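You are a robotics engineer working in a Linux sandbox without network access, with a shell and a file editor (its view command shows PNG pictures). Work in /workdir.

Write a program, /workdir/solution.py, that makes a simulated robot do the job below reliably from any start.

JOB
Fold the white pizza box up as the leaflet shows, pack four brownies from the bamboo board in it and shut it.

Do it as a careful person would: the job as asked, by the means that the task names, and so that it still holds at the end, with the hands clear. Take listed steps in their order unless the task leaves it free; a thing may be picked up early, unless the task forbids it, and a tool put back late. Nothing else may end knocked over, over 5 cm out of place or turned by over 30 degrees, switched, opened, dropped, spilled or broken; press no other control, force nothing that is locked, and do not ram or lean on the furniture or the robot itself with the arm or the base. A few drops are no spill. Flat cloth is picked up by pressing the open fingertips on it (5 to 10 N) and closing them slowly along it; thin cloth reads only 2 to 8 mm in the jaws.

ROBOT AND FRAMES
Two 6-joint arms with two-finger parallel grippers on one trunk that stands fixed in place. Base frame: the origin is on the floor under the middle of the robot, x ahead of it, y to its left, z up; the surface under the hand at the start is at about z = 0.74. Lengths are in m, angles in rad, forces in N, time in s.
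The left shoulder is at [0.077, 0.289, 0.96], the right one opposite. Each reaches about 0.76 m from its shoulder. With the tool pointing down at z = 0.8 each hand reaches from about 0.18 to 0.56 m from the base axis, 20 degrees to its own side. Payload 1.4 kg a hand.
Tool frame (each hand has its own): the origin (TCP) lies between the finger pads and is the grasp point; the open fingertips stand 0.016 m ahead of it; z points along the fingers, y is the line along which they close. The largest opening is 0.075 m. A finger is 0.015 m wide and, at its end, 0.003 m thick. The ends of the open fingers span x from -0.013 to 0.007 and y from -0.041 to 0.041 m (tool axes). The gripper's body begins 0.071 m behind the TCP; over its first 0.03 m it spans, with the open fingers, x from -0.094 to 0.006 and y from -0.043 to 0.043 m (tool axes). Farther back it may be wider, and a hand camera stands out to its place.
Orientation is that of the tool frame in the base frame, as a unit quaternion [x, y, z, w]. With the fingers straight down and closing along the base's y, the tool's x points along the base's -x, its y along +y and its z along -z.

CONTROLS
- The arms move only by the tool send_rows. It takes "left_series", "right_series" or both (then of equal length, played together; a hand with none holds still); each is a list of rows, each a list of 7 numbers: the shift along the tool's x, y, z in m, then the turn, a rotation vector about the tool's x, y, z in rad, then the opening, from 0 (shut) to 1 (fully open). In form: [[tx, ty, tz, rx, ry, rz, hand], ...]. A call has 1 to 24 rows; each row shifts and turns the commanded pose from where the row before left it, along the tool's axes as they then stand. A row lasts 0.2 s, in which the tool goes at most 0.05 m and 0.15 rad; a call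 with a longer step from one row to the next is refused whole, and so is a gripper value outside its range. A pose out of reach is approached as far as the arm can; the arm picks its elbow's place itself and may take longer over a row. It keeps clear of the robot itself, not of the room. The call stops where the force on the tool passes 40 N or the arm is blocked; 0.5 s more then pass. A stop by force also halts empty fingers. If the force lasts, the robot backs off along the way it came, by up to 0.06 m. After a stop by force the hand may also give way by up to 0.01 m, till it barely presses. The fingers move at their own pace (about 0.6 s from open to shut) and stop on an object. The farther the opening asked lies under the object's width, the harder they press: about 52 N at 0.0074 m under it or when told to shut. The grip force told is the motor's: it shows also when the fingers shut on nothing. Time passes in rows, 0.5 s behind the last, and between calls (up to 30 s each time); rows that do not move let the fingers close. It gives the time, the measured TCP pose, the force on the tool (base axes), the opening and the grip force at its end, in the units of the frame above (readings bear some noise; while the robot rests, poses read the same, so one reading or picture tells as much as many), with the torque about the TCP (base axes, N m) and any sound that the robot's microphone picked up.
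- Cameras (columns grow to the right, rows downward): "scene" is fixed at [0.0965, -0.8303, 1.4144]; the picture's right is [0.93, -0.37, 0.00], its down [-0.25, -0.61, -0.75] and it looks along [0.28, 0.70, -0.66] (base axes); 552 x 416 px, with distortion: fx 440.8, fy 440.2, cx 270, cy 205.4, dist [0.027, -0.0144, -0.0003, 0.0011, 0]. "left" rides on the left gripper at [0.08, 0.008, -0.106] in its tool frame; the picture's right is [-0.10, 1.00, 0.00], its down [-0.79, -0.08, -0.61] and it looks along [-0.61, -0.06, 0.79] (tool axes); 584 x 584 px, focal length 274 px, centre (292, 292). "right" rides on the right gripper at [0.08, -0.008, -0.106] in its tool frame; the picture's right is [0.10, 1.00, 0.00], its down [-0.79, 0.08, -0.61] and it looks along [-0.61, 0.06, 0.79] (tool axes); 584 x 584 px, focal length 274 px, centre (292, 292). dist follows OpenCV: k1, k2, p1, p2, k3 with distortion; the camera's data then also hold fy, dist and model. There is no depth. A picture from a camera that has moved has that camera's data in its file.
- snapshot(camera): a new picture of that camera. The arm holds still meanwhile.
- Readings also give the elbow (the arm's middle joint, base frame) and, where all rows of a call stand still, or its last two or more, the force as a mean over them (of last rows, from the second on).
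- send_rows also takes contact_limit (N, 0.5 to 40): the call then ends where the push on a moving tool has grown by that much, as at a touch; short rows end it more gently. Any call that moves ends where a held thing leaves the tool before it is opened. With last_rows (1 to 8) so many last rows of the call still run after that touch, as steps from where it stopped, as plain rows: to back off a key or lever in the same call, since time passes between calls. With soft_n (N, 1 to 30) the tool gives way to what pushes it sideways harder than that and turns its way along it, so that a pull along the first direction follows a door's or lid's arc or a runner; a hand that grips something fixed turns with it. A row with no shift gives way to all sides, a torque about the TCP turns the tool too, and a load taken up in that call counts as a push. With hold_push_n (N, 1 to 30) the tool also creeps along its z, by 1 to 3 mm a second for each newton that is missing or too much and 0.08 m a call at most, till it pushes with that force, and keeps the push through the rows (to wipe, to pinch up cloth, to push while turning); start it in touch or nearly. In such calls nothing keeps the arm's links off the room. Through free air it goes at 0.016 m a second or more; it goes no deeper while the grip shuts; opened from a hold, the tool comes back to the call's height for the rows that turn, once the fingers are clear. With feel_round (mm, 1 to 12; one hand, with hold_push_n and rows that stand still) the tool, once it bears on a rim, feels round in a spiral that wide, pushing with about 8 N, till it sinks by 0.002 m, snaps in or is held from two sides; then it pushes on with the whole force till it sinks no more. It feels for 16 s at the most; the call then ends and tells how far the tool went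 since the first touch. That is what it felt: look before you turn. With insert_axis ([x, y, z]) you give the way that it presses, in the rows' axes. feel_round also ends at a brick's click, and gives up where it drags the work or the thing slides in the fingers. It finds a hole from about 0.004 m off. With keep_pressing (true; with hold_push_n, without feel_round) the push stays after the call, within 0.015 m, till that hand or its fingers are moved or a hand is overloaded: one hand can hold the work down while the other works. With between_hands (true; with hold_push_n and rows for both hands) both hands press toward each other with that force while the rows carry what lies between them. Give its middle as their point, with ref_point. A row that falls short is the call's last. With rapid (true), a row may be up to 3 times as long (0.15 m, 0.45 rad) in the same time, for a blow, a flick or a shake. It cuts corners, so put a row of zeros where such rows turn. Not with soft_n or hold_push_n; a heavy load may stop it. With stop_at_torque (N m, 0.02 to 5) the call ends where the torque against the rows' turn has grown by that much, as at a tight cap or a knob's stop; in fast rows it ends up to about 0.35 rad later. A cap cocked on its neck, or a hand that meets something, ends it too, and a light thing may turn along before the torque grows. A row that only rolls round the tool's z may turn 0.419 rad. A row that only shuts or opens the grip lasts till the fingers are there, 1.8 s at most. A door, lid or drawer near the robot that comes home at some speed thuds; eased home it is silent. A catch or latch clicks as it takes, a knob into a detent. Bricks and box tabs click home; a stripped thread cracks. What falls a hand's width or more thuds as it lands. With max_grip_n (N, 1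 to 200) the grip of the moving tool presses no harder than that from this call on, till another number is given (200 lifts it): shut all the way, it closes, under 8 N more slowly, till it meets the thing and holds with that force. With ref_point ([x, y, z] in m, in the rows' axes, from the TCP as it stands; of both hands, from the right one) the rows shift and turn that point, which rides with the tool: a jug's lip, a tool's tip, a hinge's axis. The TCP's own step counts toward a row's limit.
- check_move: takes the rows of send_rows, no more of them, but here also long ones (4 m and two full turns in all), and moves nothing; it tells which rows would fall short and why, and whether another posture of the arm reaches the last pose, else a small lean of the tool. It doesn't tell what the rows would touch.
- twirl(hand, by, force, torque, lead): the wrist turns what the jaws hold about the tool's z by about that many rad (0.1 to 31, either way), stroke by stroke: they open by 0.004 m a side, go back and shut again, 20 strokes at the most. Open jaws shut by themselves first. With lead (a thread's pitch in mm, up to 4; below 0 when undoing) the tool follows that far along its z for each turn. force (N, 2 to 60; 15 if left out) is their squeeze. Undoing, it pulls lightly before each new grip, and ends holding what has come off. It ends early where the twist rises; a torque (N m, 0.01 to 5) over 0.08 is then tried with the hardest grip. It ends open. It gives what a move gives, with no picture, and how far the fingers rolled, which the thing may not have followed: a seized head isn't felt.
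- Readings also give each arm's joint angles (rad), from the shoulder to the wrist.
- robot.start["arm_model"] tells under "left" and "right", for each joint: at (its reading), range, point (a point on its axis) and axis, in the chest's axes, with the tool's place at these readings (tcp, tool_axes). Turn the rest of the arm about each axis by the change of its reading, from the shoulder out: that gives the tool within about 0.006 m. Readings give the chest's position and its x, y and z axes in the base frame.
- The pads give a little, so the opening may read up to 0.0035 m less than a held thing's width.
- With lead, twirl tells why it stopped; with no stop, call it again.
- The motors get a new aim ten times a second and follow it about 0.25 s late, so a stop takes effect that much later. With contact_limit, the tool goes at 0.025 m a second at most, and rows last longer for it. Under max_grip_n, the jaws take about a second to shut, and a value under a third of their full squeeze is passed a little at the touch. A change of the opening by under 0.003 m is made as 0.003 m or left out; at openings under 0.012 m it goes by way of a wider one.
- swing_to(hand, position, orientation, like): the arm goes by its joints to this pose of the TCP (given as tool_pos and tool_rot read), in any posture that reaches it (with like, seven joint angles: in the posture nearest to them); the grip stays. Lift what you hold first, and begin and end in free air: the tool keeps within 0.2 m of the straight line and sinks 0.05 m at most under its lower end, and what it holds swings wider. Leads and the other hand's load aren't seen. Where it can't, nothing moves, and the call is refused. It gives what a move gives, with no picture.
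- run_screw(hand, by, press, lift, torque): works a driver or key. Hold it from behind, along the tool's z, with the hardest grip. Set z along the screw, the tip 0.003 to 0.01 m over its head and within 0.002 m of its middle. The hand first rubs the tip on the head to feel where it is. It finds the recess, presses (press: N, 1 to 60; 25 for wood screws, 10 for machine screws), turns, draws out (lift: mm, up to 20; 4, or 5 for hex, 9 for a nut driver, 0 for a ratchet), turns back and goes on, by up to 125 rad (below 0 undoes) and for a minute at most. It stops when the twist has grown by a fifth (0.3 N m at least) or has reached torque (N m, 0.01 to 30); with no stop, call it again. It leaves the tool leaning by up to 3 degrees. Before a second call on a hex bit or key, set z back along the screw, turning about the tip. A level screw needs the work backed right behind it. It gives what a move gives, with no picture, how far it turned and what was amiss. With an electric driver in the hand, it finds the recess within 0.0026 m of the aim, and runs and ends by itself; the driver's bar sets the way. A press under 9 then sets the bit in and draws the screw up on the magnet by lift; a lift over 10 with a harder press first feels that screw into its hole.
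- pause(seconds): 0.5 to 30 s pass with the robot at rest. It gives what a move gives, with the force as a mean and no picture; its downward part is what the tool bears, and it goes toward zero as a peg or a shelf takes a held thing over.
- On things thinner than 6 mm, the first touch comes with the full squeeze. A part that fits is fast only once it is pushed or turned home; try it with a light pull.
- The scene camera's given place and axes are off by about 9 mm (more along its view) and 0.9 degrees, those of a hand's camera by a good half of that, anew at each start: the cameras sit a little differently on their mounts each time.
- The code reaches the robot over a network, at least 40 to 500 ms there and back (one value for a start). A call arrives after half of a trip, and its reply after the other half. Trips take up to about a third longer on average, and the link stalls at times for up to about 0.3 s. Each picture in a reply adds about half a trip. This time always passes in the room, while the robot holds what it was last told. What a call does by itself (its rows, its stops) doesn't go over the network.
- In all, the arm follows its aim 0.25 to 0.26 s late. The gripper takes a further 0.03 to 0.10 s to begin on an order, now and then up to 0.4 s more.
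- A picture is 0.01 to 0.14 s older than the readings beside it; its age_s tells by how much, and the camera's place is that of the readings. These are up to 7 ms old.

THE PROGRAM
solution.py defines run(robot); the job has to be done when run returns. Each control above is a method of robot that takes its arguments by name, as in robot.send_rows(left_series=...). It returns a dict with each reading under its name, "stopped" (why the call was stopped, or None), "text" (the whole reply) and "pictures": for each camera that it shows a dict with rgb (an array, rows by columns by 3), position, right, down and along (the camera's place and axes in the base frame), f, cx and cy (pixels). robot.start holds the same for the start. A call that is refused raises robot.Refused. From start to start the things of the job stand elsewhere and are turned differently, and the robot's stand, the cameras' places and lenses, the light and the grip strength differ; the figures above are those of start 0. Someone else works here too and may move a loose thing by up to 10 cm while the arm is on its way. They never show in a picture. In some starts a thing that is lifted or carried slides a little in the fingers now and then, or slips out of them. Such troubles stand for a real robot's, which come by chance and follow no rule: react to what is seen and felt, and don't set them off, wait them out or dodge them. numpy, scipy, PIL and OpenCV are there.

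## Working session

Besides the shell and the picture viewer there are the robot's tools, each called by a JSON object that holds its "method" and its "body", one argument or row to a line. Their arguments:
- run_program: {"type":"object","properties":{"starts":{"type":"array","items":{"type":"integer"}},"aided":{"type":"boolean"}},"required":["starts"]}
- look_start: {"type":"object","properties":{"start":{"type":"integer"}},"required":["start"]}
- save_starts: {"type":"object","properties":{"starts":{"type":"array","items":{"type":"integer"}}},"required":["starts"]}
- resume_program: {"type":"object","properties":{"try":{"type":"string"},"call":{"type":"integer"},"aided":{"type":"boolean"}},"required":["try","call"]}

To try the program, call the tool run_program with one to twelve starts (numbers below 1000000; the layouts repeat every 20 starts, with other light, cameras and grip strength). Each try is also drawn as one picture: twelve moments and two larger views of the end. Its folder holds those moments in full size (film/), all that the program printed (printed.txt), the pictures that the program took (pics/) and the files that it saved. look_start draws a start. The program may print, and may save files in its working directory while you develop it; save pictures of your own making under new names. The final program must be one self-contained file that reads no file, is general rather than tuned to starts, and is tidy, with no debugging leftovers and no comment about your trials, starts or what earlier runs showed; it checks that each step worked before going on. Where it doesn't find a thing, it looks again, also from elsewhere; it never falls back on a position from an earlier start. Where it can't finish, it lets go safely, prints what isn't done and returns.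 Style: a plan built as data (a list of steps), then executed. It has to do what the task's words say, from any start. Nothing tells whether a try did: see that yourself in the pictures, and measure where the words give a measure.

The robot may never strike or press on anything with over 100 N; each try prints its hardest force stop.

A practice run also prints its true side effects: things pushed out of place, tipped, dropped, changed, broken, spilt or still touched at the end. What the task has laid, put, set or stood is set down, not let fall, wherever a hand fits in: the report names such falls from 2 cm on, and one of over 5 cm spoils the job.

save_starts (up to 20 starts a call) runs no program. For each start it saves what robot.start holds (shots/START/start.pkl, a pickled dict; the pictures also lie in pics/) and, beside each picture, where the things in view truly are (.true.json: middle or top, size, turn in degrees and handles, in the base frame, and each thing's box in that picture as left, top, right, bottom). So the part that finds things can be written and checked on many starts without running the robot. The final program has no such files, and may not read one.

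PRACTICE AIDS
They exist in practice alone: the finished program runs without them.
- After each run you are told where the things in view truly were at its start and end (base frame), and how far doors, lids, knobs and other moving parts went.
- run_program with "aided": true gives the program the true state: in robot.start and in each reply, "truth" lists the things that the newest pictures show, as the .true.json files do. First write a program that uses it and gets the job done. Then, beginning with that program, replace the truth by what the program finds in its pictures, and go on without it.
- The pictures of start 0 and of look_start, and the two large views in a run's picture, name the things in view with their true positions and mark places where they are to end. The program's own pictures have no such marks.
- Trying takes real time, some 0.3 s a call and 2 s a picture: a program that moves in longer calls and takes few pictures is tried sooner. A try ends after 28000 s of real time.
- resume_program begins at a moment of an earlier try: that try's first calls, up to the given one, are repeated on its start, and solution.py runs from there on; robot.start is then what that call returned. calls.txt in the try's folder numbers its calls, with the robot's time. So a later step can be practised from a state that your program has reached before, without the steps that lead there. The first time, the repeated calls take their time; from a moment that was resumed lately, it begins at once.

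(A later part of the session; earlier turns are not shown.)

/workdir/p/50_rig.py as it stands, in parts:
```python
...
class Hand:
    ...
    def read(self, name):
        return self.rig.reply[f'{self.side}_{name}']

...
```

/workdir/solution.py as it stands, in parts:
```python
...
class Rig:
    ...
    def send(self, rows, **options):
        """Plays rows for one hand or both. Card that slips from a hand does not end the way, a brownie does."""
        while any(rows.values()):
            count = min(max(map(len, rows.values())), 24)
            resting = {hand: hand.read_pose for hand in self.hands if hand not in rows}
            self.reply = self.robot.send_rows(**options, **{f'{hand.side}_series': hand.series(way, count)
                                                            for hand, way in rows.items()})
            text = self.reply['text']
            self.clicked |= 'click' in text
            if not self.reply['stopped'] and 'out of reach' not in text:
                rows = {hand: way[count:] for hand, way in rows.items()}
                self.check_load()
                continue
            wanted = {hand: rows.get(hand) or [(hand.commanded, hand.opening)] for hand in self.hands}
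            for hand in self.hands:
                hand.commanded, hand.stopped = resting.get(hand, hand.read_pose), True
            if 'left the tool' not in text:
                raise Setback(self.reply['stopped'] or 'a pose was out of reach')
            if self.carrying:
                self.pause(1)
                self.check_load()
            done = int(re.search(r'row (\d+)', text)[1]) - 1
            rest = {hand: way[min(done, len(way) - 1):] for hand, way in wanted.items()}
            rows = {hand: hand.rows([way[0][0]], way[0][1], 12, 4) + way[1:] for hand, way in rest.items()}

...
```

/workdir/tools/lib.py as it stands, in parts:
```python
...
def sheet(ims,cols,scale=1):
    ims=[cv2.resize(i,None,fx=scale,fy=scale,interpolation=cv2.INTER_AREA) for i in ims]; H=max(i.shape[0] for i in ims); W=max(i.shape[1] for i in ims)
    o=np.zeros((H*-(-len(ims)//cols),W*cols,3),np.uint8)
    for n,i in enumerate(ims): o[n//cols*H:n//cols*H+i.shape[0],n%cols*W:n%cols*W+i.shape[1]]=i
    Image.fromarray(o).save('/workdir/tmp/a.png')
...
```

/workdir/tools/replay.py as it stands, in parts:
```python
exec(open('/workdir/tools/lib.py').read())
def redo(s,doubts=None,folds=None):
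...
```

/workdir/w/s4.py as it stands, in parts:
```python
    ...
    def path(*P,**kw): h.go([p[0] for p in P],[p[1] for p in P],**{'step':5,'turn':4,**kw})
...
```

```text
truly, at the start (base frame, m): white pizza box middle [0.383, -0.2, 0.741], turned -172.0 degrees; brownie middle [0.343, 0.173, 0.762], turned -86.0 degrees; white pizza box inside top [0.383, -0.202, 0.743], turned -172.0 degrees; brownie middle [0.428, 0.172, 0.762], turned -95.0 degrees; brownie middle [0.427, 0.086, 0.762], turned -88.0 degrees; brownie middle [0.341, 0.088, 0.762], turned -93.0 degrees; bamboo board middle [0.385, 0.13, 0.746], turned -90.0 degrees; white pizza box inner wall middle [0.36, -0.032, 0.741], turned to 0.0 degrees (shut 90.0, open 0.0); white pizza box wall top middle [0.364, -0.058, 0.741], turned to -0.0 degrees (shut 90.0, open 0.0); white pizza box right front ear middle [0.258, -0.099, 0.741], turned to -0.0 degrees (shut 90.0, open 0.0); white pizza box right side middle [0.273, -0.215, 0.741], turned to 0.0 degrees (shut 90.0, open 0.0); white pizza box front wall middle [0.367, -0.086, 0.741], turned to -0.0 degrees (shut 90.0, open 0.0); white pizza box left front ear middle [0.477, -0.069, 0.741], turned to -0.0 degrees (shut 90.0, open 0.0); white pizza box right back ear middle [0.289, -0.329, 0.741], turned to 0.0 degrees (shut 90.0, open 0.0); white pizza box back wall middle [0.399, -0.315, 0.741], turned to -0.0 degrees (shut 90.0, open 0.0); white pizza box left side middle [0.493, -0.185, 0.741], turned to 0.0 degrees (shut 90.0, open 0.0)
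truly, at the end (base frame, m): bamboo board middle [0.385, 0.13, 0.746], turned -90.0 degrees; white pizza box right back ear middle [0.325, -0.233, 0.766], turned to 90.6 degrees (shut 90.0, open 0.0); white pizza box back wall middle [0.385, -0.236, 0.766], turned to 88.0 degrees (shut 90.0, open 0.0); white pizza box wall top middle [0.381, -0.056, 0.79], turned to 77.0 degrees (shut 90.0, open 0.0); white pizza box lid middle [0.383, -0.151, 0.789], turned to 92.3 degrees (shut 90.0, open 0.0); white pizza box right lid wing middle [0.3, -0.149, 0.77], turned to 87.7 degrees (shut 90.0, open 0.0); white pizza box right side middle [0.296, -0.146, 0.766], turned to 89.2 degrees (shut 90.0, open 0.0); white pizza box front wall middle [0.381, -0.052, 0.766], turned to 89.6 degrees (shut 90.0, open 0.0); white pizza box inner wall middle [0.381, -0.059, 0.767], turned to 101.9 degrees (shut 90.0, open 0.0); white pizza box lid flap middle [0.381, -0.064, 0.769], turned to 87.5 degrees (shut 90.0, open 0.0); white pizza box left lid wing middle [0.465, -0.146, 0.77], turned to 88.4 degrees (shut 90.0, open 0.0); white pizza box left side middle [0.47, -0.142, 0.766], turned to 89.2 degrees (shut 90.0, open 0.0); pizza box leaflet middle [0.692, -0.19, 0.873], turned -83.0 degrees
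truly, parts that move: white pizza box inner wall turns from 90 (shut) to 0 (open) degrees: 0 at the start, -0.1 to 133.9 on the way, 101.9 at the end; white pizza box wall top turns from 90 (shut) to 0 (open) degrees: -0 at the start, -0 to 81.3 on the way, 77 at the end; white pizza box right front ear turns from 90 (shut) to 0 (open) degrees: -0 at the start, -0 to 172 on the way, 89.6 at the end; white pizza box right side turns from 90 (shut) to 0 (open) degrees: 0 at the start, 0 to 102.8 on the way, 89.2 at the end; white pizza box front wall turns from 90 (shut) to 0 (open) degrees: -0 at the start, -0.2 to 105.1 on the way, 89.6 at the end; white pizza box left front ear turns from 90 (shut) to 0 (open) degrees: -0 at the start, -0 to 172 on the way, 89.6 at the end; white pizza box right back ear turns from 90 (shut) to 0 (open) degrees: 0 at the start, 0 to 172 on the way, 90.6 at the end; white pizza box back wall turns from 90 (shut) to 0 (open) degrees: -0 at the start, -0.9 to 90.6 on the way, 88 at the end
The box is folded, packed and shut.

start 1004: the program ran to its end; ended at 1348 s after 807 calls; force stops 0; side effects: none; picture: runs/077_start1004/film.png
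truly, at the start (base frame, m): white pizza box middle [0.401, -0.18, 0.741], turned -170.0 degrees; brownie middle [0.341, 0.088, 0.762], turned -93.0 degrees; white pizza box inside top [0.402, -0.182, 0.743], turned -170.0 degrees; brownie middle [0.427, 0.086, 0.762], turned -88.0 degrees; brownie middle [0.343, 0.173, 0.762], turned -86.0 degrees; brownie middle [0.428, 0.172, 0.762], turned -95.0 degrees; white pizza box right front ear middle [0.271, -0.084, 0.741], turned to -0.0 degrees (shut 90.0, open 0.0); white pizza box front wall middle [0.381, -0.066, 0.741], turned to -0.0 degrees (shut 90.0, open 0.0); white pizza box wall top middle [0.376, -0.039, 0.741], turned to -0.0 degrees (shut 90.0, open 0.0); white pizza box right side middle [0.292, -0.2, 0.741], turned to 0.0 degrees (shut 90.0, open 0.0); white pizza box inner wall middle [0.371, -0.013, 0.741], turned to 0.0 degrees (shut 90.0, open 0.0); bamboo board middle [0.385, 0.13, 0.746], turned -90.0 degrees; white pizza box left front ear middle [0.489, -0.045, 0.741], turned to -0.0 degrees (shut 90.0, open 0.0); white pizza box left side middle [0.51, -0.16, 0.741], turned to 0.0 degrees (shut 90.0, open 0.0); white pizza box right back ear middle [0.313, -0.313, 0.741], turned to 0.0 degrees (shut 90.0, open 0.0); white pizza box back wall middle [0.422, -0.294, 0.741], turned to -0.0 degrees (shut 90.0, open 0.0)
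truly, at the end (base frame, m): bamboo board middle [0.385, 0.13, 0.746], turned -90.0 degrees; white pizza box right back ear middle [0.308, -0.232, 0.766], turned to 90.7 degrees (shut 90.0, open 0.0); white pizza box back wall middle [0.367, -0.238, 0.766], turned to 88.0 degrees (shut 90.0, open 0.0); white pizza box wall top middle [0.37, -0.057, 0.79], turned to 75.6 degrees (shut 90.0, open 0.0); white pizza box lid middle [0.368, -0.152, 0.787], turned to 93.9 degrees (shut 90.0, open 0.0); white pizza box right lid wing middle [0.286, -0.148, 0.768], turned to 89.4 degrees (shut 90.0, open 0.0); white pizza box front wall middle [0.37, -0.053, 0.766], turned to 89.6 degrees (shut 90.0, open 0.0); white pizza box right side middle [0.282, -0.144, 0.766], turned to 89.5 degrees (shut 90.0, open 0.0); white pizza box inner wall middle [0.37, -0.06, 0.768], turned to 103.3 degrees (shut 90.0, open 0.0); white pizza box left lid wing middle [0.451, -0.15, 0.768], turned to 87.8 degrees (shut 90.0, open 0.0); white pizza box left side middle [0.455, -0.146, 0.766], turned to 89.5 degrees (shut 90.0, open 0.0); pizza box leaflet middle [0.696, -0.199, 0.873], turned -92.0 degrees
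truly, parts that move: white pizza box right front ear turns from 90 (shut) to 0 (open) degrees: -0 at the start, -0 to 172 on the way, 89.6 at the end; white pizza box front wall turns from 90 (shut) to 0 (open) degrees: -0 at the start, -0.1 to 108.9 on the way, 89.6 at the end; white pizza box wall top turns from 90 (shut) to 0 (open) degrees: -0 at the start, -0 to 80.8 on the way, 75.6 at the end; white pizza box right side turns from 90 (shut) to 0 (open) degrees: 0 at the start, 0 to 103 on the way, 89.5 at the end; white pizza box inner wall turns from 90 (shut) to 0 (open) degrees: 0 at the start, -0.1 to 150.6 on the way, 103.3 at the end; white pizza box left front ear turns from 90 (shut) to 0 (open) degrees: -0 at the start, -0 to 172 on the way, 89.6 at the end; white pizza box left side turns from 90 (shut) to 0 (open) degrees: 0 at the start, 0 to 104.5 on the way, 89.5 at the end; white pizza box right back ear turns from 90 (shut) to 0 (open) degrees: 0 at the start, 0 to 172 on the way, 90.7 at the end
The box is folded, packed and shut.

start 1005: the program ran to its end; ended at 1352 s after 808 calls; force stops 0; side effects: none; picture: runs/077_start1005/film.png
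truly, at the start (base frame, m): white pizza box middle [0.389, -0.178, 0.741], turned 172.0 degrees; brownie middle [0.433, 0.177, 0.762], turned -91.0 degrees; white pizza box inside top [0.389, -0.179, 0.743], turned 172.0 degrees; brownie middle [0.437, 0.092, 0.762], turned -84.0 degrees; brownie middle [0.351, 0.088, 0.762], turned -89.0 degrees; brownie middle [0.348, 0.173, 0.762], turned -82.0 degrees; bamboo board middle [0.393, 0.133, 0.746], turned -86.0 degrees; white pizza box right front ear middle [0.295, -0.047, 0.741], turned to -0.0 degrees (shut 90.0, open 0.0); white pizza box right side middle [0.279, -0.163, 0.741], turned to 0.0 degrees (shut 90.0, open 0.0); white pizza box front wall middle [0.404, -0.063, 0.741], turned to -0.0 degrees (shut 90.0, open 0.0); white pizza box wall top middle [0.408, -0.036, 0.741], turned to -0.0 degrees (shut 90.0, open 0.0); white pizza box inner wall middle [0.411, -0.009, 0.741], turned to 0.0 degrees (shut 90.0, open 0.0); white pizza box right back ear middle [0.264, -0.277, 0.741], turned to 0.0 degrees (shut 90.0, open 0.0); white pizza box left front ear middle [0.514, -0.076, 0.741], turned to -0.0 degrees (shut 90.0, open 0.0); white pizza box left side middle [0.499, -0.192, 0.741], turned to 0.0 degrees (shut 90.0, open 0.0); white pizza box back wall middle [0.374, -0.292, 0.741], turned to -0.0 degrees (shut 90.0, open 0.0)
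truly, at the end (base frame, m): bamboo board middle [0.393, 0.133, 0.746], turned -86.0 degrees; white pizza box back wall middle [0.381, -0.23, 0.766], turned to 89.6 degrees (shut 90.0, open 0.0); white pizza box wall top middle [0.379, -0.05, 0.79], turned to 76.3 degrees (shut 90.0, open 0.0); white pizza box lid middle [0.38, -0.144, 0.787], turned to 92.0 degrees (shut 90.0, open 0.0); white pizza box front wall middle [0.379, -0.047, 0.766], turned to 89.6 degrees (shut 90.0, open 0.0); white pizza box right lid wing middle [0.298, -0.142, 0.768], turned to 91.4 degrees (shut 90.0, open 0.0); white pizza box right side middle [0.293, -0.14, 0.766], turned to 89.4 degrees (shut 90.0, open 0.0); white pizza box inner wall middle [0.379, -0.054, 0.767], turned to 102.6 degrees (shut 90.0, open 0.0); white pizza box left lid wing middle [0.463, -0.14, 0.768], turned to 87.8 degrees (shut 90.0, open 0.0); white pizza box left side middle [0.467, -0.138, 0.766], turned to 89.4 degrees (shut 90.0, open 0.0); pizza box leaflet middle [0.7, -0.209, 0.873], turned -94.0 degrees
truly, parts that move: white pizza box right front ear turns from 90 (shut) to 0 (open) degrees: -0 at the start, -0 to 172 on the way, 89.6 at the end; white pizza box right side turns from 90 (shut) to 0 (open) degrees: 0 at the start, 0 to 103.1 on the way, 89.4 at the end; white pizza box front wall turns from 90 (shut) to 0 (open) degrees: -0 at the start, -0.2 to 109 on the way, 89.6 at the end; white pizza box wall top turns from 90 (shut) to 0 (open) degrees: -0 at the start, -0.6 to 81.3 on the way, 76.3 at the end; white pizza box inner wall turns from 90 (shut) to 0 (open) degrees: 0 at the start, 0 to 153.2 on the way, 102.6 at the end; white pizza box right back ear turns from 90 (shut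) to 0 (open) degrees: 0 at the start, 0 to 172 on the way, 91.3 at the end; white pizza box left front ear turns from 90 (shut) to 0 (open) degrees: -0 at the start, -0 to 172 on the way, 89.6 at the end; white pizza box left side turns from 90 (shut) to 0 (open) degrees: 0 at the start, 0 to 104.1 on the way, 89.4 at the end
The box is folded, packed and shut.

start 1006: the program ran to its end; ended at 1340 s after 781 calls; force stops 1, the hardest at 40 N; side effects: none; picture: runs/077_start1006/film.png
truly, at the start (base frame, m): white pizza box middle [0.383, -0.198, 0.741], turned -179.0 degrees; brownie middle [0.334, 0.171, 0.762], turned -80.0 degrees; white pizza box inside top [0.383, -0.2, 0.743], turned -179.0 degrees; brownie middle [0.34, 0.086, 0.762], turned -87.0 degrees; brownie middle [0.426, 0.093, 0.762], turned -82.0 degrees; brownie middle [0.418, 0.178, 0.762], turned -89.0 degrees; bamboo board middle [0.38, 0.132, 0.746], turned -84.0 degrees; white pizza box right front ear middle [0.27, -0.083, 0.741], turned to -0.0 degrees (shut 90.0, open 0.0); white pizza box front wall middle [0.38, -0.083, 0.741], turned to -0.0 degrees (shut 90.0, open 0.0); white pizza box wall top middle [0.38, -0.055, 0.741], turned to -0.0 degrees (shut 90.0, open 0.0); white pizza box inner wall middle [0.379, -0.028, 0.741], turned to 0.0 degrees (shut 90.0, open 0.0); white pizza box right side middle [0.272, -0.201, 0.741], turned to 0.0 degrees (shut 90.0, open 0.0); white pizza box left front ear middle [0.491, -0.079, 0.741], turned to -0.0 degrees (shut 90.0, open 0.0); white pizza box left side middle [0.493, -0.196, 0.741], turned to 0.0 degrees (shut 90.0, open 0.0); white pizza box right back ear middle [0.274, -0.316, 0.741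], turned to 0.0 degrees (shut 90.0, open 0.0); white pizza box back wall middle [0.385, -0.314, 0.741], turned to -0.0 degrees (shut 90.0, open 0.0)
truly, at the end (base frame, m): bamboo board middle [0.38, 0.132, 0.746], turned -84.0 degrees; white pizza box right back ear middle [0.316, -0.227, 0.766], turned to 91.8 degrees (shut 90.0, open 0.0); white pizza box back wall middle [0.376, -0.231, 0.766], turned to 89.3 degrees (shut 90.0, open 0.0); white pizza box wall top middle [0.376, -0.051, 0.79], turned to 76.3 degrees (shut 90.0, open 0.0); white pizza box front wall middle [0.376, -0.048, 0.766], turned to 89.6 degrees (shut 90.0, open 0.0); white pizza box lid middle [0.376, -0.145, 0.786], turned to 92.9 degrees (shut 90.0, open 0.0); white pizza box inner wall middle [0.376, -0.055, 0.767], turned to 102.6 degrees (shut 90.0, open 0.0); white pizza box right lid wing middle [0.293, -0.143, 0.767], turned to 87.8 degrees (shut 90.0, open 0.0); white pizza box right side middle [0.289, -0.14, 0.766], turned to 89.5 degrees (shut 90.0, open 0.0); white pizza box lid flap middle [0.376, -0.059, 0.763], turned to 87.2 degrees (shut 90.0, open 0.0); white pizza box left lid wing middle [0.458, -0.143, 0.767], turned to 88.0 degrees (shut 90.0, open 0.0); white pizza box left side middle [0.462, -0.139, 0.766], turned to 89.5 degrees (shut 90.0, open 0.0); pizza box leaflet middle [0.687, -0.18, 0.873], turned -90.0 degrees
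truly, parts that move: white pizza box right front ear turns from 90 (shut) to 0 (open) degrees: -0 at the start, -0 to 172 on the way, 89.6 at the end; white pizza box front wall turns from 90 (shut) to 0 (open) degrees: -0 at the start, -0.1 to 108.3 on the way, 89.6 at the end; white pizza box wall top turns from 90 (shut) to 0 (open) degrees: -0 at the start, -0.5 to 81.4 on the way, 76.3 at the end; white pizza box inner wall turns from 90 (shut) to 0 (open) degrees: 0 at the start, -0.2 to 153.5 on the way, 102.6 at the end; white pizza box right side turns from 90 (shut) to 0 (open) degrees: 0 at the start, 0 to 104 on the way, 89.5 at the end; white pizza box left front ear turns from 90 (shut) to 0 (open) degrees: -0 at the start, -0 to 172 on the way, 89.6 at the end; white pizza box left side turns from 90 (shut) to 0 (open) degrees: 0 at the start, 0 to 103.6 on the way, 89.5 at the end; white pizza box right back ear turns from 90 (shut) to 0 (open) degrees: 0 at the start, 0 to 172 on the way, 91.8 at the end
Could not roll the inner wall over the ears and seat its tabs: stopped in row 1 (right hand): the force on the tool passed its limit at 40 N (the readings are from after the stop); the commanded pose is now the measured one.
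The box is folded, packed and shut.

start 1007: the program ran to its end; ended at 1547 s after 762 calls; force stops 0; side effects: none; picture: runs/077_start1007/film.png
truly, at the start (base frame, m): white pizza box middle [0.381, -0.199, 0.741], turned 174.0 degrees; brownie middle [0.335, 0.166, 0.762], turned -81.0 degrees; white pizza box inside top [0.38, -0.201, 0.743], turned 174.0 degrees; brownie middle [0.427, 0.087, 0.762], turned -83.0 degrees; brownie middle [0.341, 0.081, 0.762], turned -88.0 degrees; brownie middle [0.42, 0.173, 0.762], turned -90.0 degrees; bamboo board middle [0.381, 0.127, 0.746], turned -85.0 degrees; white pizza box right front ear middle [0.282, -0.072, 0.741], turned to -0.0 degrees (shut 90.0, open 0.0); white pizza box right side middle [0.27, -0.189, 0.741], turned to 0.0 degrees (shut 90.0, open 0.0); white pizza box front wall middle [0.392, -0.084, 0.741], turned to -0.0 degrees (shut 90.0, open 0.0); white pizza box wall top middle [0.395, -0.057, 0.741], turned to -0.0 degrees (shut 90.0, open 0.0); white pizza box inner wall middle [0.397, -0.03, 0.741], turned to 0.0 degrees (shut 90.0, open 0.0); white pizza box right back ear middle [0.259, -0.303, 0.741], turned to 0.0 degrees (shut 90.0, open 0.0); white pizza box left front ear middle [0.502, -0.093, 0.741], turned to -0.0 degrees (shut 90.0, open 0.0); white pizza box back wall middle [0.369, -0.315, 0.741], turned to -0.0 degrees (shut 90.0, open 0.0); white pizza box left side middle [0.491, -0.21, 0.741], turned to 0.0 degrees (shut 90.0, open 0.0)
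truly, at the end (base frame, m): bamboo board middle [0.381, 0.127, 0.746], turned -85.0 degrees; white pizza box back wall middle [0.383, -0.227, 0.766], turned to 89.8 degrees (shut 90.0, open 0.0); white pizza box wall top middle [0.378, -0.047, 0.79], turned to 77.2 degrees (shut 90.0, open 0.0); white pizza box front wall middle [0.378, -0.043, 0.766], turned to 89.6 degrees (shut 90.0, open 0.0); white pizza box inner wall middle [0.378, -0.05, 0.767], turned to 101.7 degrees (shut 90.0, open 0.0); white pizza box lid middle [0.381, -0.14, 0.787], turned to 91.7 degrees (shut 90.0, open 0.0); white pizza box right lid wing middle [0.298, -0.14, 0.769], turned to 87.8 degrees (shut 90.0, open 0.0); white pizza box right side middle [0.294, -0.137, 0.766], turned to 89.4 degrees (shut 90.0, open 0.0); white pizza box left lid wing middle [0.463, -0.135, 0.768], turned to 90.3 degrees (shut 90.0, open 0.0); white pizza box left side middle [0.467, -0.133, 0.766], turned to 89.4 degrees (shut 90.0, open 0.0)
truly, parts that move: white pizza box right front ear turns from 90 (shut) to 0 (open) degrees: -0 at the start, -0 to 172 on the way, 89.6 at the end; white pizza box right side turns from 90 (shut) to 0 (open) degrees: 0 at the start, 0 to 103.5 on the way, 89.4 at the end; white pizza box front wall turns from 90 (shut) to 0 (open) degrees: -0 at the start, -0.1 to 107.9 on the way, 89.6 at the end; white pizza box wall top turns from 90 (shut) to 0 (open) degrees: -0 at the start, -0 to 81.3 on the way, 77.2 at the end; white pizza box inner wall turns from 90 (shut) to 0 (open) degrees: 0 at the start, -0.1 to 132.2 on the way, 101.7 at the end; white pizza box right back ear turns from 90 (shut) to 0 (open) degrees: 0 at the start, 0 to 172 on the way, 92.7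 at the end; white pizza box left front ear turns from 90 (shut) to 0 (open) degrees: -0 at the start, -0 to 172 on the way, 89.6 at the end; white pizza box back wall turns from 90 (shut) to 0 (open) degrees: -0 at the start, -1 to 90.7 on the way, 89.8 at the end
The box is folded, packed and shut.

start 1008: the program ran to its end; ended at 1442 s after 779 calls; force stops 1, the hardest at 40 N; side effects: none; picture: runs/077_start1008/film.png
truly, at the start (base frame, m): white pizza box middle [0.376, -0.174, 0.741], turned -176.0 degrees; brownie middle [0.345, 0.077, 0.762], turned -82.0 degrees; white pizza box inside top [0.376, -0.175, 0.743], turned -176.0 degrees; brownie middle [0.415, 0.175, 0.762], turned -84.0 degrees; brownie middle [0.331, 0.161, 0.762], turned -75.0 degrees; brownie middle [0.43, 0.091, 0.762], turned -77.0 degrees; white pizza box front wall middle [0.368, -0.058, 0.741], turned to -0.0 degrees (shut 90.0, open 0.0); bamboo board middle [0.381, 0.126, 0.746], turned -79.0 degrees; white pizza box wall top middle [0.366, -0.031, 0.741], turned to -0.0 degrees (shut 90.0, open 0.0); white pizza box right front ear middle [0.258, -0.064, 0.741], turned to -0.0 degrees (shut 90.0, open 0.0); white pizza box inner wall middle [0.364, -0.004, 0.741], turned to 0.0 degrees (shut 90.0, open 0.0); white pizza box right side middle [0.266, -0.181, 0.741], turned to 0.0 degrees (shut 90.0, open 0.0); white pizza box left front ear middle [0.478, -0.049, 0.741], turned to -0.0 degrees (shut 90.0, open 0.0); white pizza box left side middle [0.487, -0.166, 0.741], turned to 0.0 degrees (shut 90.0, open 0.0); white pizza box back wall middle [0.384, -0.289, 0.741], turned to -0.0 degrees (shut 90.0, open 0.0); white pizza box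 right back ear middle [0.274, -0.296, 0.741], turned to 0.0 degrees (shut 90.0, open 0.0)
truly, at the end (base frame, m): bamboo board middle [0.381, 0.126, 0.746], turned -79.0 degrees; white pizza box right back ear middle [0.324, -0.222, 0.766], turned to 91.6 degrees (shut 90.0, open 0.0); white pizza box back wall middle [0.384, -0.225, 0.766], turned to 88.7 degrees (shut 90.0, open 0.0); white pizza box wall top middle [0.377, -0.044, 0.79], turned to 75.0 degrees (shut 90.0, open 0.0); white pizza box front wall middle [0.377, -0.041, 0.766], turned to 89.6 degrees (shut 90.0, open 0.0); white pizza box inner wall middle [0.378, -0.048, 0.768], turned to 103.8 degrees (shut 90.0, open 0.0); white pizza box lid flap middle [0.378, -0.052, 0.768], turned to 88.1 degrees (shut 90.0, open 0.0); white pizza box lid middle [0.381, -0.139, 0.789], turned to 91.9 degrees (shut 90.0, open 0.0); white pizza box right lid wing middle [0.298, -0.139, 0.77], turned to 87.7 degrees (shut 90.0, open 0.0); white pizza box right side middle [0.294, -0.136, 0.766], turned to 89.2 degrees (shut 90.0, open 0.0); white pizza box left lid wing middle [0.463, -0.133, 0.77], turned to 88.5 degrees (shut 90.0, open 0.0); white pizza box left side middle [0.467, -0.13, 0.766], turned to 89.2 degrees (shut 90.0, open 0.0)
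truly, parts that move: white pizza box front wall turns from 90 (shut) to 0 (open) degrees: -0 at the start, -0.4 to 106.2 on the way, 89.6 at the end; white pizza box wall top turns from 90 (shut) to 0 (open) degrees: -0 at the start, -0 to 80.1 on the way, 75 at the end; white pizza box right front ear turns from 90 (shut) to 0 (open) degrees: -0 at the start, -0 to 172 on the way, 89.6 at the end; white pizza box inner wall turns from 90 (shut) to 0 (open) degrees: 0 at the start, 0 to 146 on the way, 103.8 at the end; white pizza box right side turns from 90 (shut) to 0 (open) degrees: 0 at the start, 0 to 103.5 on the way, 89.2 at the end; white pizza box left front ear turns from 90 (shut) to 0 (open) degrees: -0 at the start, -0 to 172 on the way, 89.6 at the end; white pizza box left side turns from 90 (shut) to 0 (open) degrees: 0 at the start, 0 to 104.6 on the way, 89.2 at the end; white pizza box back wall turns from 90 (shut) to 0 (open) degrees: -0 at the start, -0.3 to 90.6 on the way, 88.7 at the end
Could not raise the far side wall: stopped in row 8 (right hand): the force on the tool passed its limit at 40 N (the readings are from after the stop); the commanded pose is now the measured one.
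The box is folded, packed and shut.

start 1009: the program ran to its end; ended at 1248 s after 741 calls; force stops 0; side effects: none; picture: runs/077_start1009/film.png
truly, at the start (base frame, m): white pizza box middle [0.396, -0.202, 0.741], turned 165.0 degrees; brownie middle [0.428, 0.172, 0.762], turned -95.0 degrees; white pizza box inside top [0.395, -0.204, 0.743], turned 165.0 degrees; brownie middle [0.343, 0.173, 0.762], turned -86.0 degrees; brownie middle [0.341, 0.088, 0.762], turned -93.0 degrees; brownie middle [0.427, 0.086, 0.762], turned -88.0 degrees; white pizza box right side middle [0.289, -0.174, 0.741], turned to 0.0 degrees (shut 90.0, open 0.0); bamboo board middle [0.385, 0.13, 0.746], turned -90.0 degrees; white pizza box right front ear middle [0.319, -0.06, 0.741], turned to -0.0 degrees (shut 90.0, open 0.0); white pizza box front wall middle [0.425, -0.09, 0.741], turned to -0.0 degrees (shut 90.0, open 0.0); white pizza box wall top middle [0.432, -0.064, 0.741], turned to -0.0 degrees (shut 90.0, open 0.0); white pizza box inner wall middle [0.439, -0.038, 0.741], turned to 0.0 degrees (shut 90.0, open 0.0); white pizza box right back ear middle [0.259, -0.285, 0.741], turned to 0.0 degrees (shut 90.0, open 0.0); white pizza box back wall middle [0.366, -0.314, 0.741], turned to -0.0 degrees (shut 90.0, open 0.0); white pizza box left side middle [0.503, -0.231, 0.741], turned to 0.0 degrees (shut 90.0, open 0.0); white pizza box left front ear middle [0.533, -0.117, 0.741], turned to -0.0 degrees (shut 90.0, open 0.0)
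truly, at the end (base frame, m): bamboo board middle [0.385, 0.13, 0.746], turned -90.0 degrees; white pizza box right back ear middle [0.323, -0.225, 0.766], turned to 91.4 degrees (shut 90.0, open 0.0); white pizza box back wall middle [0.383, -0.227, 0.766], turned to 88.6 degrees (shut 90.0, open 0.0); white pizza box wall top middle [0.375, -0.046, 0.79], turned to 78.6 degrees (shut 90.0, open 0.0); white pizza box front wall middle [0.375, -0.043, 0.766], turned to 89.5 degrees (shut 90.0, open 0.0); white pizza box inner wall middle [0.375, -0.05, 0.767], turned to 100.4 degrees (shut 90.0, open 0.0); white pizza box lid middle [0.379, -0.141, 0.788], turned to 92.6 degrees (shut 90.0, open 0.0); white pizza box lid flap middle [0.376, -0.054, 0.766], turned to 87.4 degrees (shut 90.0, open 0.0); white pizza box right lid wing middle [0.296, -0.142, 0.769], turned to 87.7 degrees (shut 90.0, open 0.0); white pizza box right side middle [0.292, -0.138, 0.766], turned to 89.3 degrees (shut 90.0, open 0.0); white pizza box left lid wing middle [0.462, -0.134, 0.769], turned to 87.7 degrees (shut 90.0, open 0.0); white pizza box left side middle [0.466, -0.131, 0.766], turned to 89.3 degrees (shut 90.0, open 0.0)
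truly, parts that move: white pizza box right side turns from 90 (shut) to 0 (open) degrees: 0 at the start, 0 to 100.3 on the way, 89.3 at the end; white pizza box right front ear turns from 90 (shut) to 0 (open) degrees: -0 at the start, -0 to 172 on the way, 89.6 at the end; white pizza box front wall turns from 90 (shut) to 0 (open) degrees: -0 at the start, -0.4 to 108.2 on the way, 89.5 at the end; white pizza box wall top turns from 90 (shut) to 0 (open) degrees: -0 at the start, -0 to 83.7 on the way, 78.6 at the end; white pizza box inner wall turns from 90 (shut) to 0 (open) degrees: 0 at the start, 0 to 146.2 on the way, 100.4 at the end; white pizza box right back ear turns from 90 (shut) to 0 (open) degrees: 0 at the start, 0 to 172 on the way, 91.4 at the end; white pizza box back wall turns from 90 (shut) to 0 (open) degrees: -0 at the start, -0.2 to 90.6 on the way, 88.6 at the end; white pizza box left side turns from 90 (shut) to 0 (open) degrees: 0 at the start, 0 to 105.8 on the way, 89.3 at the end
The box is folded, packed and shut.

start 1010: the program ran to its end; ended at 1466 s after 817 calls; force stops 0; side effects: none; picture: runs/077_start1010/film.png
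truly, at the start (base frame, m): white pizza box middle [0.388, -0.185, 0.741], turned 174.0 degrees; brownie middle [0.426, 0.076, 0.762], turned -83.0 degrees; white pizza box inside top [0.388, -0.187, 0.743], turned 174.0 degrees; brownie middle [0.419, 0.161, 0.762], turned -90.0 degrees; brownie middle [0.34, 0.07, 0.762], turned -88.0 degrees; brownie middle [0.334, 0.155, 0.762], turned -81.0 degrees; white pizza box right side middle [0.278, -0.173, 0.741], turned to 0.0 degrees (shut 90.0, open 0.0); white pizza box back wall middle [0.375, -0.3, 0.741], turned to -0.0 degrees (shut 90.0, open 0.0); white pizza box right back ear middle [0.265, -0.288, 0.741], turned to 0.0 degrees (shut 90.0, open 0.0); white pizza box front wall middle [0.4, -0.07, 0.741], turned to -0.0 degrees (shut 90.0, open 0.0); white pizza box right front ear middle [0.291, -0.057, 0.741], turned to -0.0 degrees (shut 90.0, open 0.0); white pizza box left side middle [0.498, -0.197, 0.741], turned to 0.0 degrees (shut 90.0, open 0.0); white pizza box wall top middle [0.403, -0.043, 0.741], turned to -0.0 degrees (shut 90.0, open 0.0); white pizza box inner wall middle [0.406, -0.016, 0.741], turned to 0.0 degrees (shut 90.0, open 0.0); white pizza box left back ear middle [0.485, -0.312, 0.741], turned to 0.0 degrees (shut 90.0, open 0.0); bamboo board middle [0.38, 0.116, 0.746], turned -85.0 degrees
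truly, at the end (base frame, m): bamboo board middle [0.38, 0.116, 0.746], turned -85.0 degrees; white pizza box back wall middle [0.377, -0.231, 0.766], turned to 90.5 degrees (shut 90.0, open 0.0); white pizza box wall top middle [0.376, -0.051, 0.79], turned to 79.0 degrees (shut 90.0, open 0.0); white pizza box front wall middle [0.376, -0.048, 0.766], turned to 89.5 degrees (shut 90.0, open 0.0); white pizza box lid middle [0.377, -0.144, 0.789], turned to 90.0 degrees (shut 90.0, open 0.0); white pizza box inner wall middle [0.376, -0.055, 0.767], turned to 100.0 degrees (shut 90.0, open 0.0); white pizza box lid flap middle [0.376, -0.058, 0.768], turned to 90.4 degrees (shut 90.0, open 0.0); white pizza box right lid wing middle [0.295, -0.142, 0.77], turned to 90.6 degrees (shut 90.0, open 0.0); white pizza box right side middle [0.29, -0.14, 0.766], turned to 89.2 degrees (shut 90.0, open 0.0); white pizza box left lid wing middle [0.459, -0.141, 0.77], turned to 87.7 degrees (shut 90.0, open 0.0); white pizza box left side middle [0.463, -0.14, 0.766], turned to 89.2 degrees (shut 90.0, open 0.0); pizza box leaflet middle [0.687, -0.172, 0.873], turned -84.0 degrees
truly, parts that move: white pizza box right side turns from 90 (shut) to 0 (open) degrees: 0 at the start, 0 to 104.8 on the way, 89.2 at the end; white pizza box back wall turns from 90 (shut) to 0 (open) degrees: -0 at the start, -0.2 to 90.6 on the way, 90.5 at the end; white pizza box right back ear turns from 90 (shut) to 0 (open) degrees: 0 at the start, 0 to 172 on the way, 97.8 at the end; white pizza box front wall turns from 90 (shut) to 0 (open) degrees: -0 at the start, -0.5 to 108.9 on the way, 89.5 at the end; white pizza box right front ear turns from 90 (shut) to 0 (open) degrees: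 -0 at the start, -0 to 172 on the way, 89.6 at the end; white pizza box left side turns from 90 (shut) to 0 (open) degrees: 0 at the start, 0 to 103.6 on the way, 89.2 at the end; white pizza box wall top turns from 90 (shut) to 0 (open) degrees: -0 at the start, -0 to 83.9 on the way, 79 at the end; white pizza box inner wall turns from 90 (shut) to 0 (open) degrees: 0 at the start, 0 to 147.9 on the way, 100 at the end
Could not pack brownie 1: the brownies do not lie in their places.
The box is folded, packed and shut.

start 1011: the program ran to its end; ended at 1256 s after 753 calls; force stops 0; side effects: none; picture: runs/077_start1011/film.png
truly, at the start (base frame, m): white pizza box middle [0.388, -0.208, 0.741], turned -176.0 degrees; brownie middle [0.431, 0.174, 0.762], turned -89.0 degrees; white pizza box inside top [0.388, -0.21, 0.743], turned -176.0 degrees; brownie middle [0.354, 0.081, 0.762], turned -87.0 degrees; brownie middle [0.347, 0.166, 0.762], turned -80.0 degrees; brownie middle [0.44, 0.088, 0.762], turned -82.0 degrees; bamboo board middle [0.393, 0.128, 0.746], turned -84.0 degrees; white pizza box front wall middle [0.379, -0.093, 0.741], turned to -0.0 degrees (shut 90.0, open 0.0); white pizza box wall top middle [0.377, -0.065, 0.741], turned to -0.0 degrees (shut 90.0, open 0.0); white pizza box right side middle [0.278, -0.216, 0.741], turned to 0.0 degrees (shut 90.0, open 0.0); white pizza box right front ear middle [0.269, -0.099, 0.741], turned to -0.0 degrees (shut 90.0, open 0.0); white pizza box inner wall middle [0.375, -0.038, 0.741], turned to 0.0 degrees (shut 90.0, open 0.0); white pizza box left side middle [0.498, -0.2, 0.741], turned to 0.0 degrees (shut 90.0, open 0.0); white pizza box left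 front ear middle [0.489, -0.083, 0.741], turned to -0.0 degrees (shut 90.0, open 0.0); white pizza box back wall middle [0.397, -0.323, 0.741], turned to -0.0 degrees (shut 90.0, open 0.0); white pizza box right back ear middle [0.286, -0.331, 0.741], turned to 0.0 degrees (shut 90.0, open 0.0)
truly, at the end (base frame, m): bamboo board middle [0.393, 0.128, 0.746], turned -84.0 degrees; white pizza box right back ear middle [0.33, -0.23, 0.766], turned to 89.7 degrees (shut 90.0, open 0.0); white pizza box back wall middle [0.389, -0.234, 0.766], turned to 89.3 degrees (shut 90.0, open 0.0); white pizza box lid middle [0.39, -0.147, 0.789], turned to 91.3 degrees (shut 90.0, open 0.0); white pizza box right lid wing middle [0.307, -0.144, 0.77], turned to 87.7 degrees (shut 90.0, open 0.0); white pizza box wall top middle [0.39, -0.053, 0.79], turned to 78.6 degrees (shut 90.0, open 0.0); white pizza box right side middle [0.303, -0.142, 0.766], turned to 89.2 degrees (shut 90.0, open 0.0); white pizza box front wall middle [0.39, -0.05, 0.766], turned to 89.5 degrees (shut 90.0, open 0.0); white pizza box inner wall middle [0.39, -0.057, 0.767], turned to 100.3 degrees (shut 90.0, open 0.0); white pizza box lid flap middle [0.39, -0.061, 0.768], turned to 88.8 degrees (shut 90.0, open 0.0); white pizza box left lid wing middle [0.472, -0.145, 0.77], turned to 87.7 degrees (shut 90.0, open 0.0); white pizza box left side middle [0.477, -0.142, 0.766], turned to 89.2 degrees (shut 90.0, open 0.0)
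truly, parts that move: white pizza box front wall turns from 90 (shut) to 0 (open) degrees: -0 at the start, -0.1 to 105.2 on the way, 89.5 at the end; white pizza box wall top turns from 90 (shut) to 0 (open) degrees: -0 at the start, -0 to 83.6 on the way, 78.6 at the end; white pizza box right side turns from 90 (shut) to 0 (open) degrees: 0 at the start, 0 to 104.2 on the way, 89.2 at the end; white pizza box right front ear turns from 90 (shut) to 0 (open) degrees: -0 at the start, -0 to 172 on the way, 89.6 at the end; white pizza box inner wall turns from 90 (shut) to 0 (open) degrees: 0 at the start, 0 to 145.3 on the way, 100.3 at the end; white pizza box left side turns from 90 (shut) to 0 (open) degrees: 0 at the start, 0 to 105.1 on the way, 89.2 at the end; white pizza box left front ear turns from 90 (shut) to 0 (open) degrees: -0 at the start, -0 to 172 on the way, 89.6 at the end; white pizza box back wall turns from 90 (shut) to 0 (open) degrees: -0 at the start, -0.9 to 90.6 on the way, 89.3 at the end
The box is folded, packed and shut.
```

```bash
cd /workdir; cp solution.py old/clean_077.py; cp -r p old/p_077; cmp solution.py runs/077_start1000/solution.py && echo same; ls runs/077_start1001/film; ls runs/077_start1001/pics | grep png | tail -32 | tr '\n' ' '; echo; tail -110 runs/077_start1001/calls.txt | tr '\n' ';' | sed 's/send_rows/r/g; s/ s / /g'
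```

```text
same
00_0s.png
01_35s.png
02_94s.png
03_135s.png
04_198s.png
05_310s.png
06_430s.png
07_663s.png
08_778s.png
09_910s.png
10_1123s.png
11_1306s.png
668_left.png 683_left.png 684_left.png 686_left.png 687_left.png 689_left.png 692_left.png 707_left.png 710_left.png 711_left.png 713_left.png 715_left.png 730_left.png 731_left.png 733_left.png 734_left.png 736_left.png 738_left.png 740_left.png 756_left.png 757_left.png 759_left.png 760_left.png 762_left.png 764_left.png 766_left.png 782_left.png 783_left.png 786_right.png 788_left.png 805_left.png 828_left.png 
661 1161.9 r;662 1162.7 r;663 1163.8 pause;664 1164.8 r;665 1167.8 r;666 1169.1 r;667 1170.5 r;668 1171.3 r;669 1172.9 r;670 1173.7 swing_to;671 1174.5 r;672 1174.6 snapshot;673 1175.0 snapshot;674 1175.9 r;675 1176.0 snapshot;676 1176.4 snapshot;677 1178.3 r;678 1178.4 snapshot;679 1179.7 r;680 1179.8 snapshot;681 1181.1 r;682 1181.2 snapshot;683 1182.3 r;684 1183.5 r;685 1184.5 r;686 1185.5 r;687 1186.3 r;688 1187.4 pause;689 1188.4 r;690 1191.9 r;691 1193.1 r;692 1194.5 r;693 1195.5 r;694 1197.1 r;695 1197.9 swing_to;696 1199.0 r;697 1199.1 snapshot;698 1199.5 snapshot;699 1200.4 r;700 1200.5 snapshot;701 1200.9 snapshot;702 1202.8 r;703 1202.9 snapshot;704 1204.2 r;705 1204.3 snapshot;706 1205.6 r;707 1205.9 snapshot;708 1207.0 r;709 1208.2 r;710 1209.2 r;711 1210.2 r;712 1211.0 r;713 1212.1 pause;714 1213.1 r;715 1216.5 r;716 1217.7 r;717 1218.5 r;718 1219.9 r;719 1220.9 r;720 1222.5 r;721 1223.3 swing_to;722 1224.5 r;723 1224.5 snapshot;724 1225.0 snapshot;725 1225.9 swing_to;726 1226.7 r;727 1226.8 snapshot;728 1231.8 r;729 1231.9 snapshot;730 1233.8 r;731 1234.7 r;732 1237.7 r;733 1239.8 r;734 1243.8 r;735 1245.0 r;736 1246.2 r;737 1251.7 r;738 1252.7 r;739 1254.9 r;740 1256.3 r;741 1257.7 r;742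 1259.1 r;743 1262.7 r;744 1265.1 r;745 1265.2 snapshot;746 1272.2 r;747 1273.4 r;748 1274.9 r;749 1276.1 r;750 1277.3 r;751 1278.3 r;752 1279.3 r;753 1280.3 r;754 1281.3 r;755 1282.3 r;756 1283.3 r;757 1286.2 r;758 1287.5 r;759 1288.5 r;760 1289.2 r;761 1290.1 r;762 1291.5 r;763 1292.8 r;764 1293.6 r;765 1295.0 r;766 1297.0 r;767 1300.2 r;768 1300.4 snapshot;769 1305.5 r;770 1306.3 r;
```

View /workdir/runs/077_start1001/film.png

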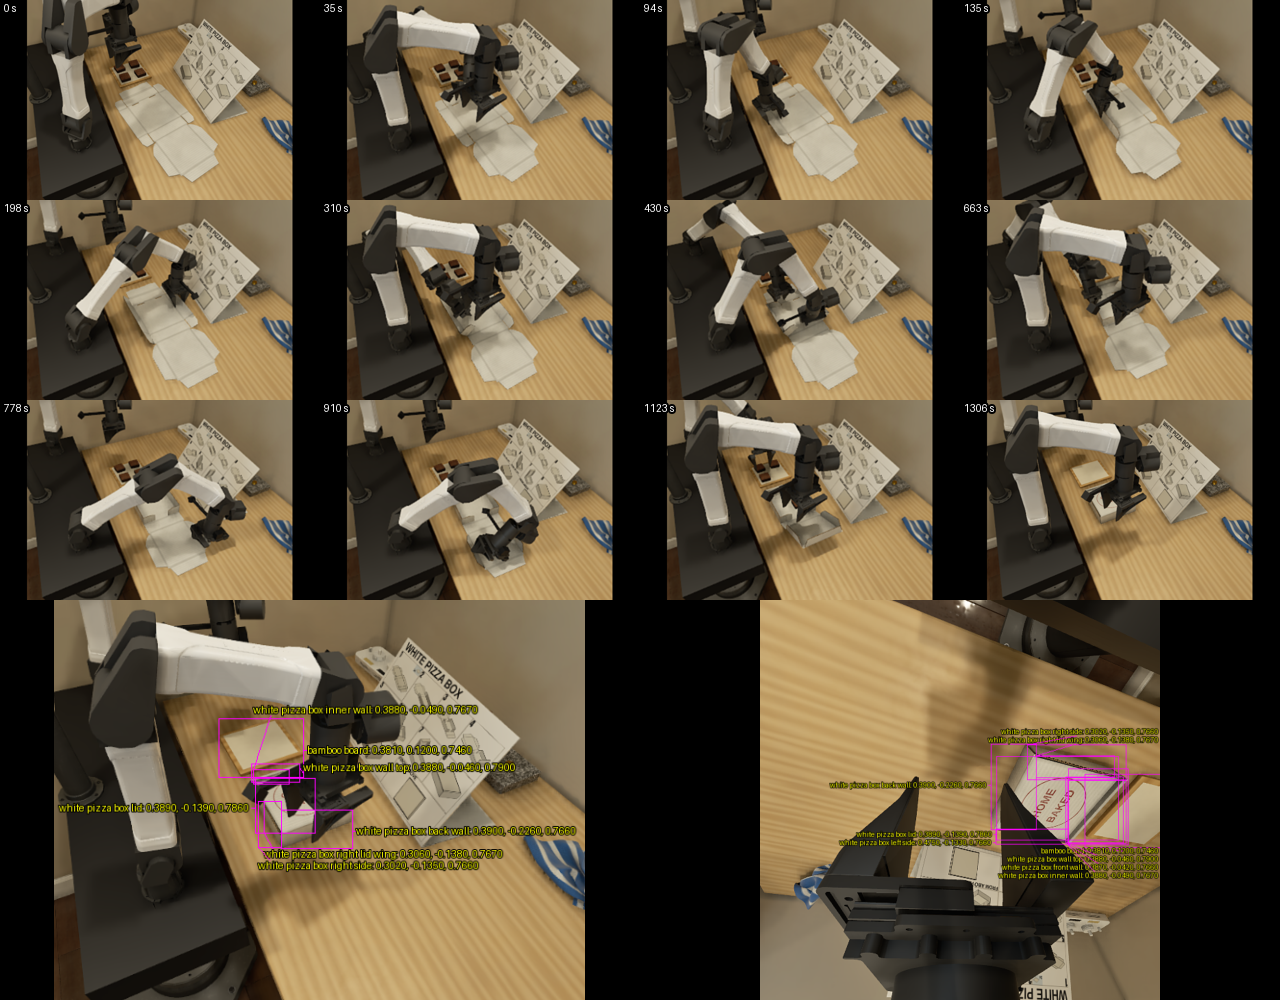

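```bash
cd /workdir; cat > tools/ends.py <<'E'
exec(open('/workdir/tools/lib.py').read())
def ends(pattern):
    ims=[]
    for d in sorted(glob.glob(f'runs/{pattern}')):
        P=sorted(glob.glob(d+'/pics/*.png'),key=lambda f:int(os.path.basename(f).split('_')[0]))
        r=max(i for i,f in enumerate(P) if f.endswith('_right.png') and i<len(P)-2)
        L=[f for f in P if f.endswith('_left.png')]
        a=A(Image.open(P[r-1]).convert('RGB'))[20:400,100:480].copy(); b=A(Image.open(L[-1]).convert('RGB'))[20:400,100:480].copy()
        cv2.putText(a,d.split('start')[1],(5,30),0,1,(255,0,0),2); ims+=[a,b]
    sheet(ims,6,0.66)
ends(sys.argv[1])
E
python3 tools/ends.py '077_*'
```

```text
(no output)
```

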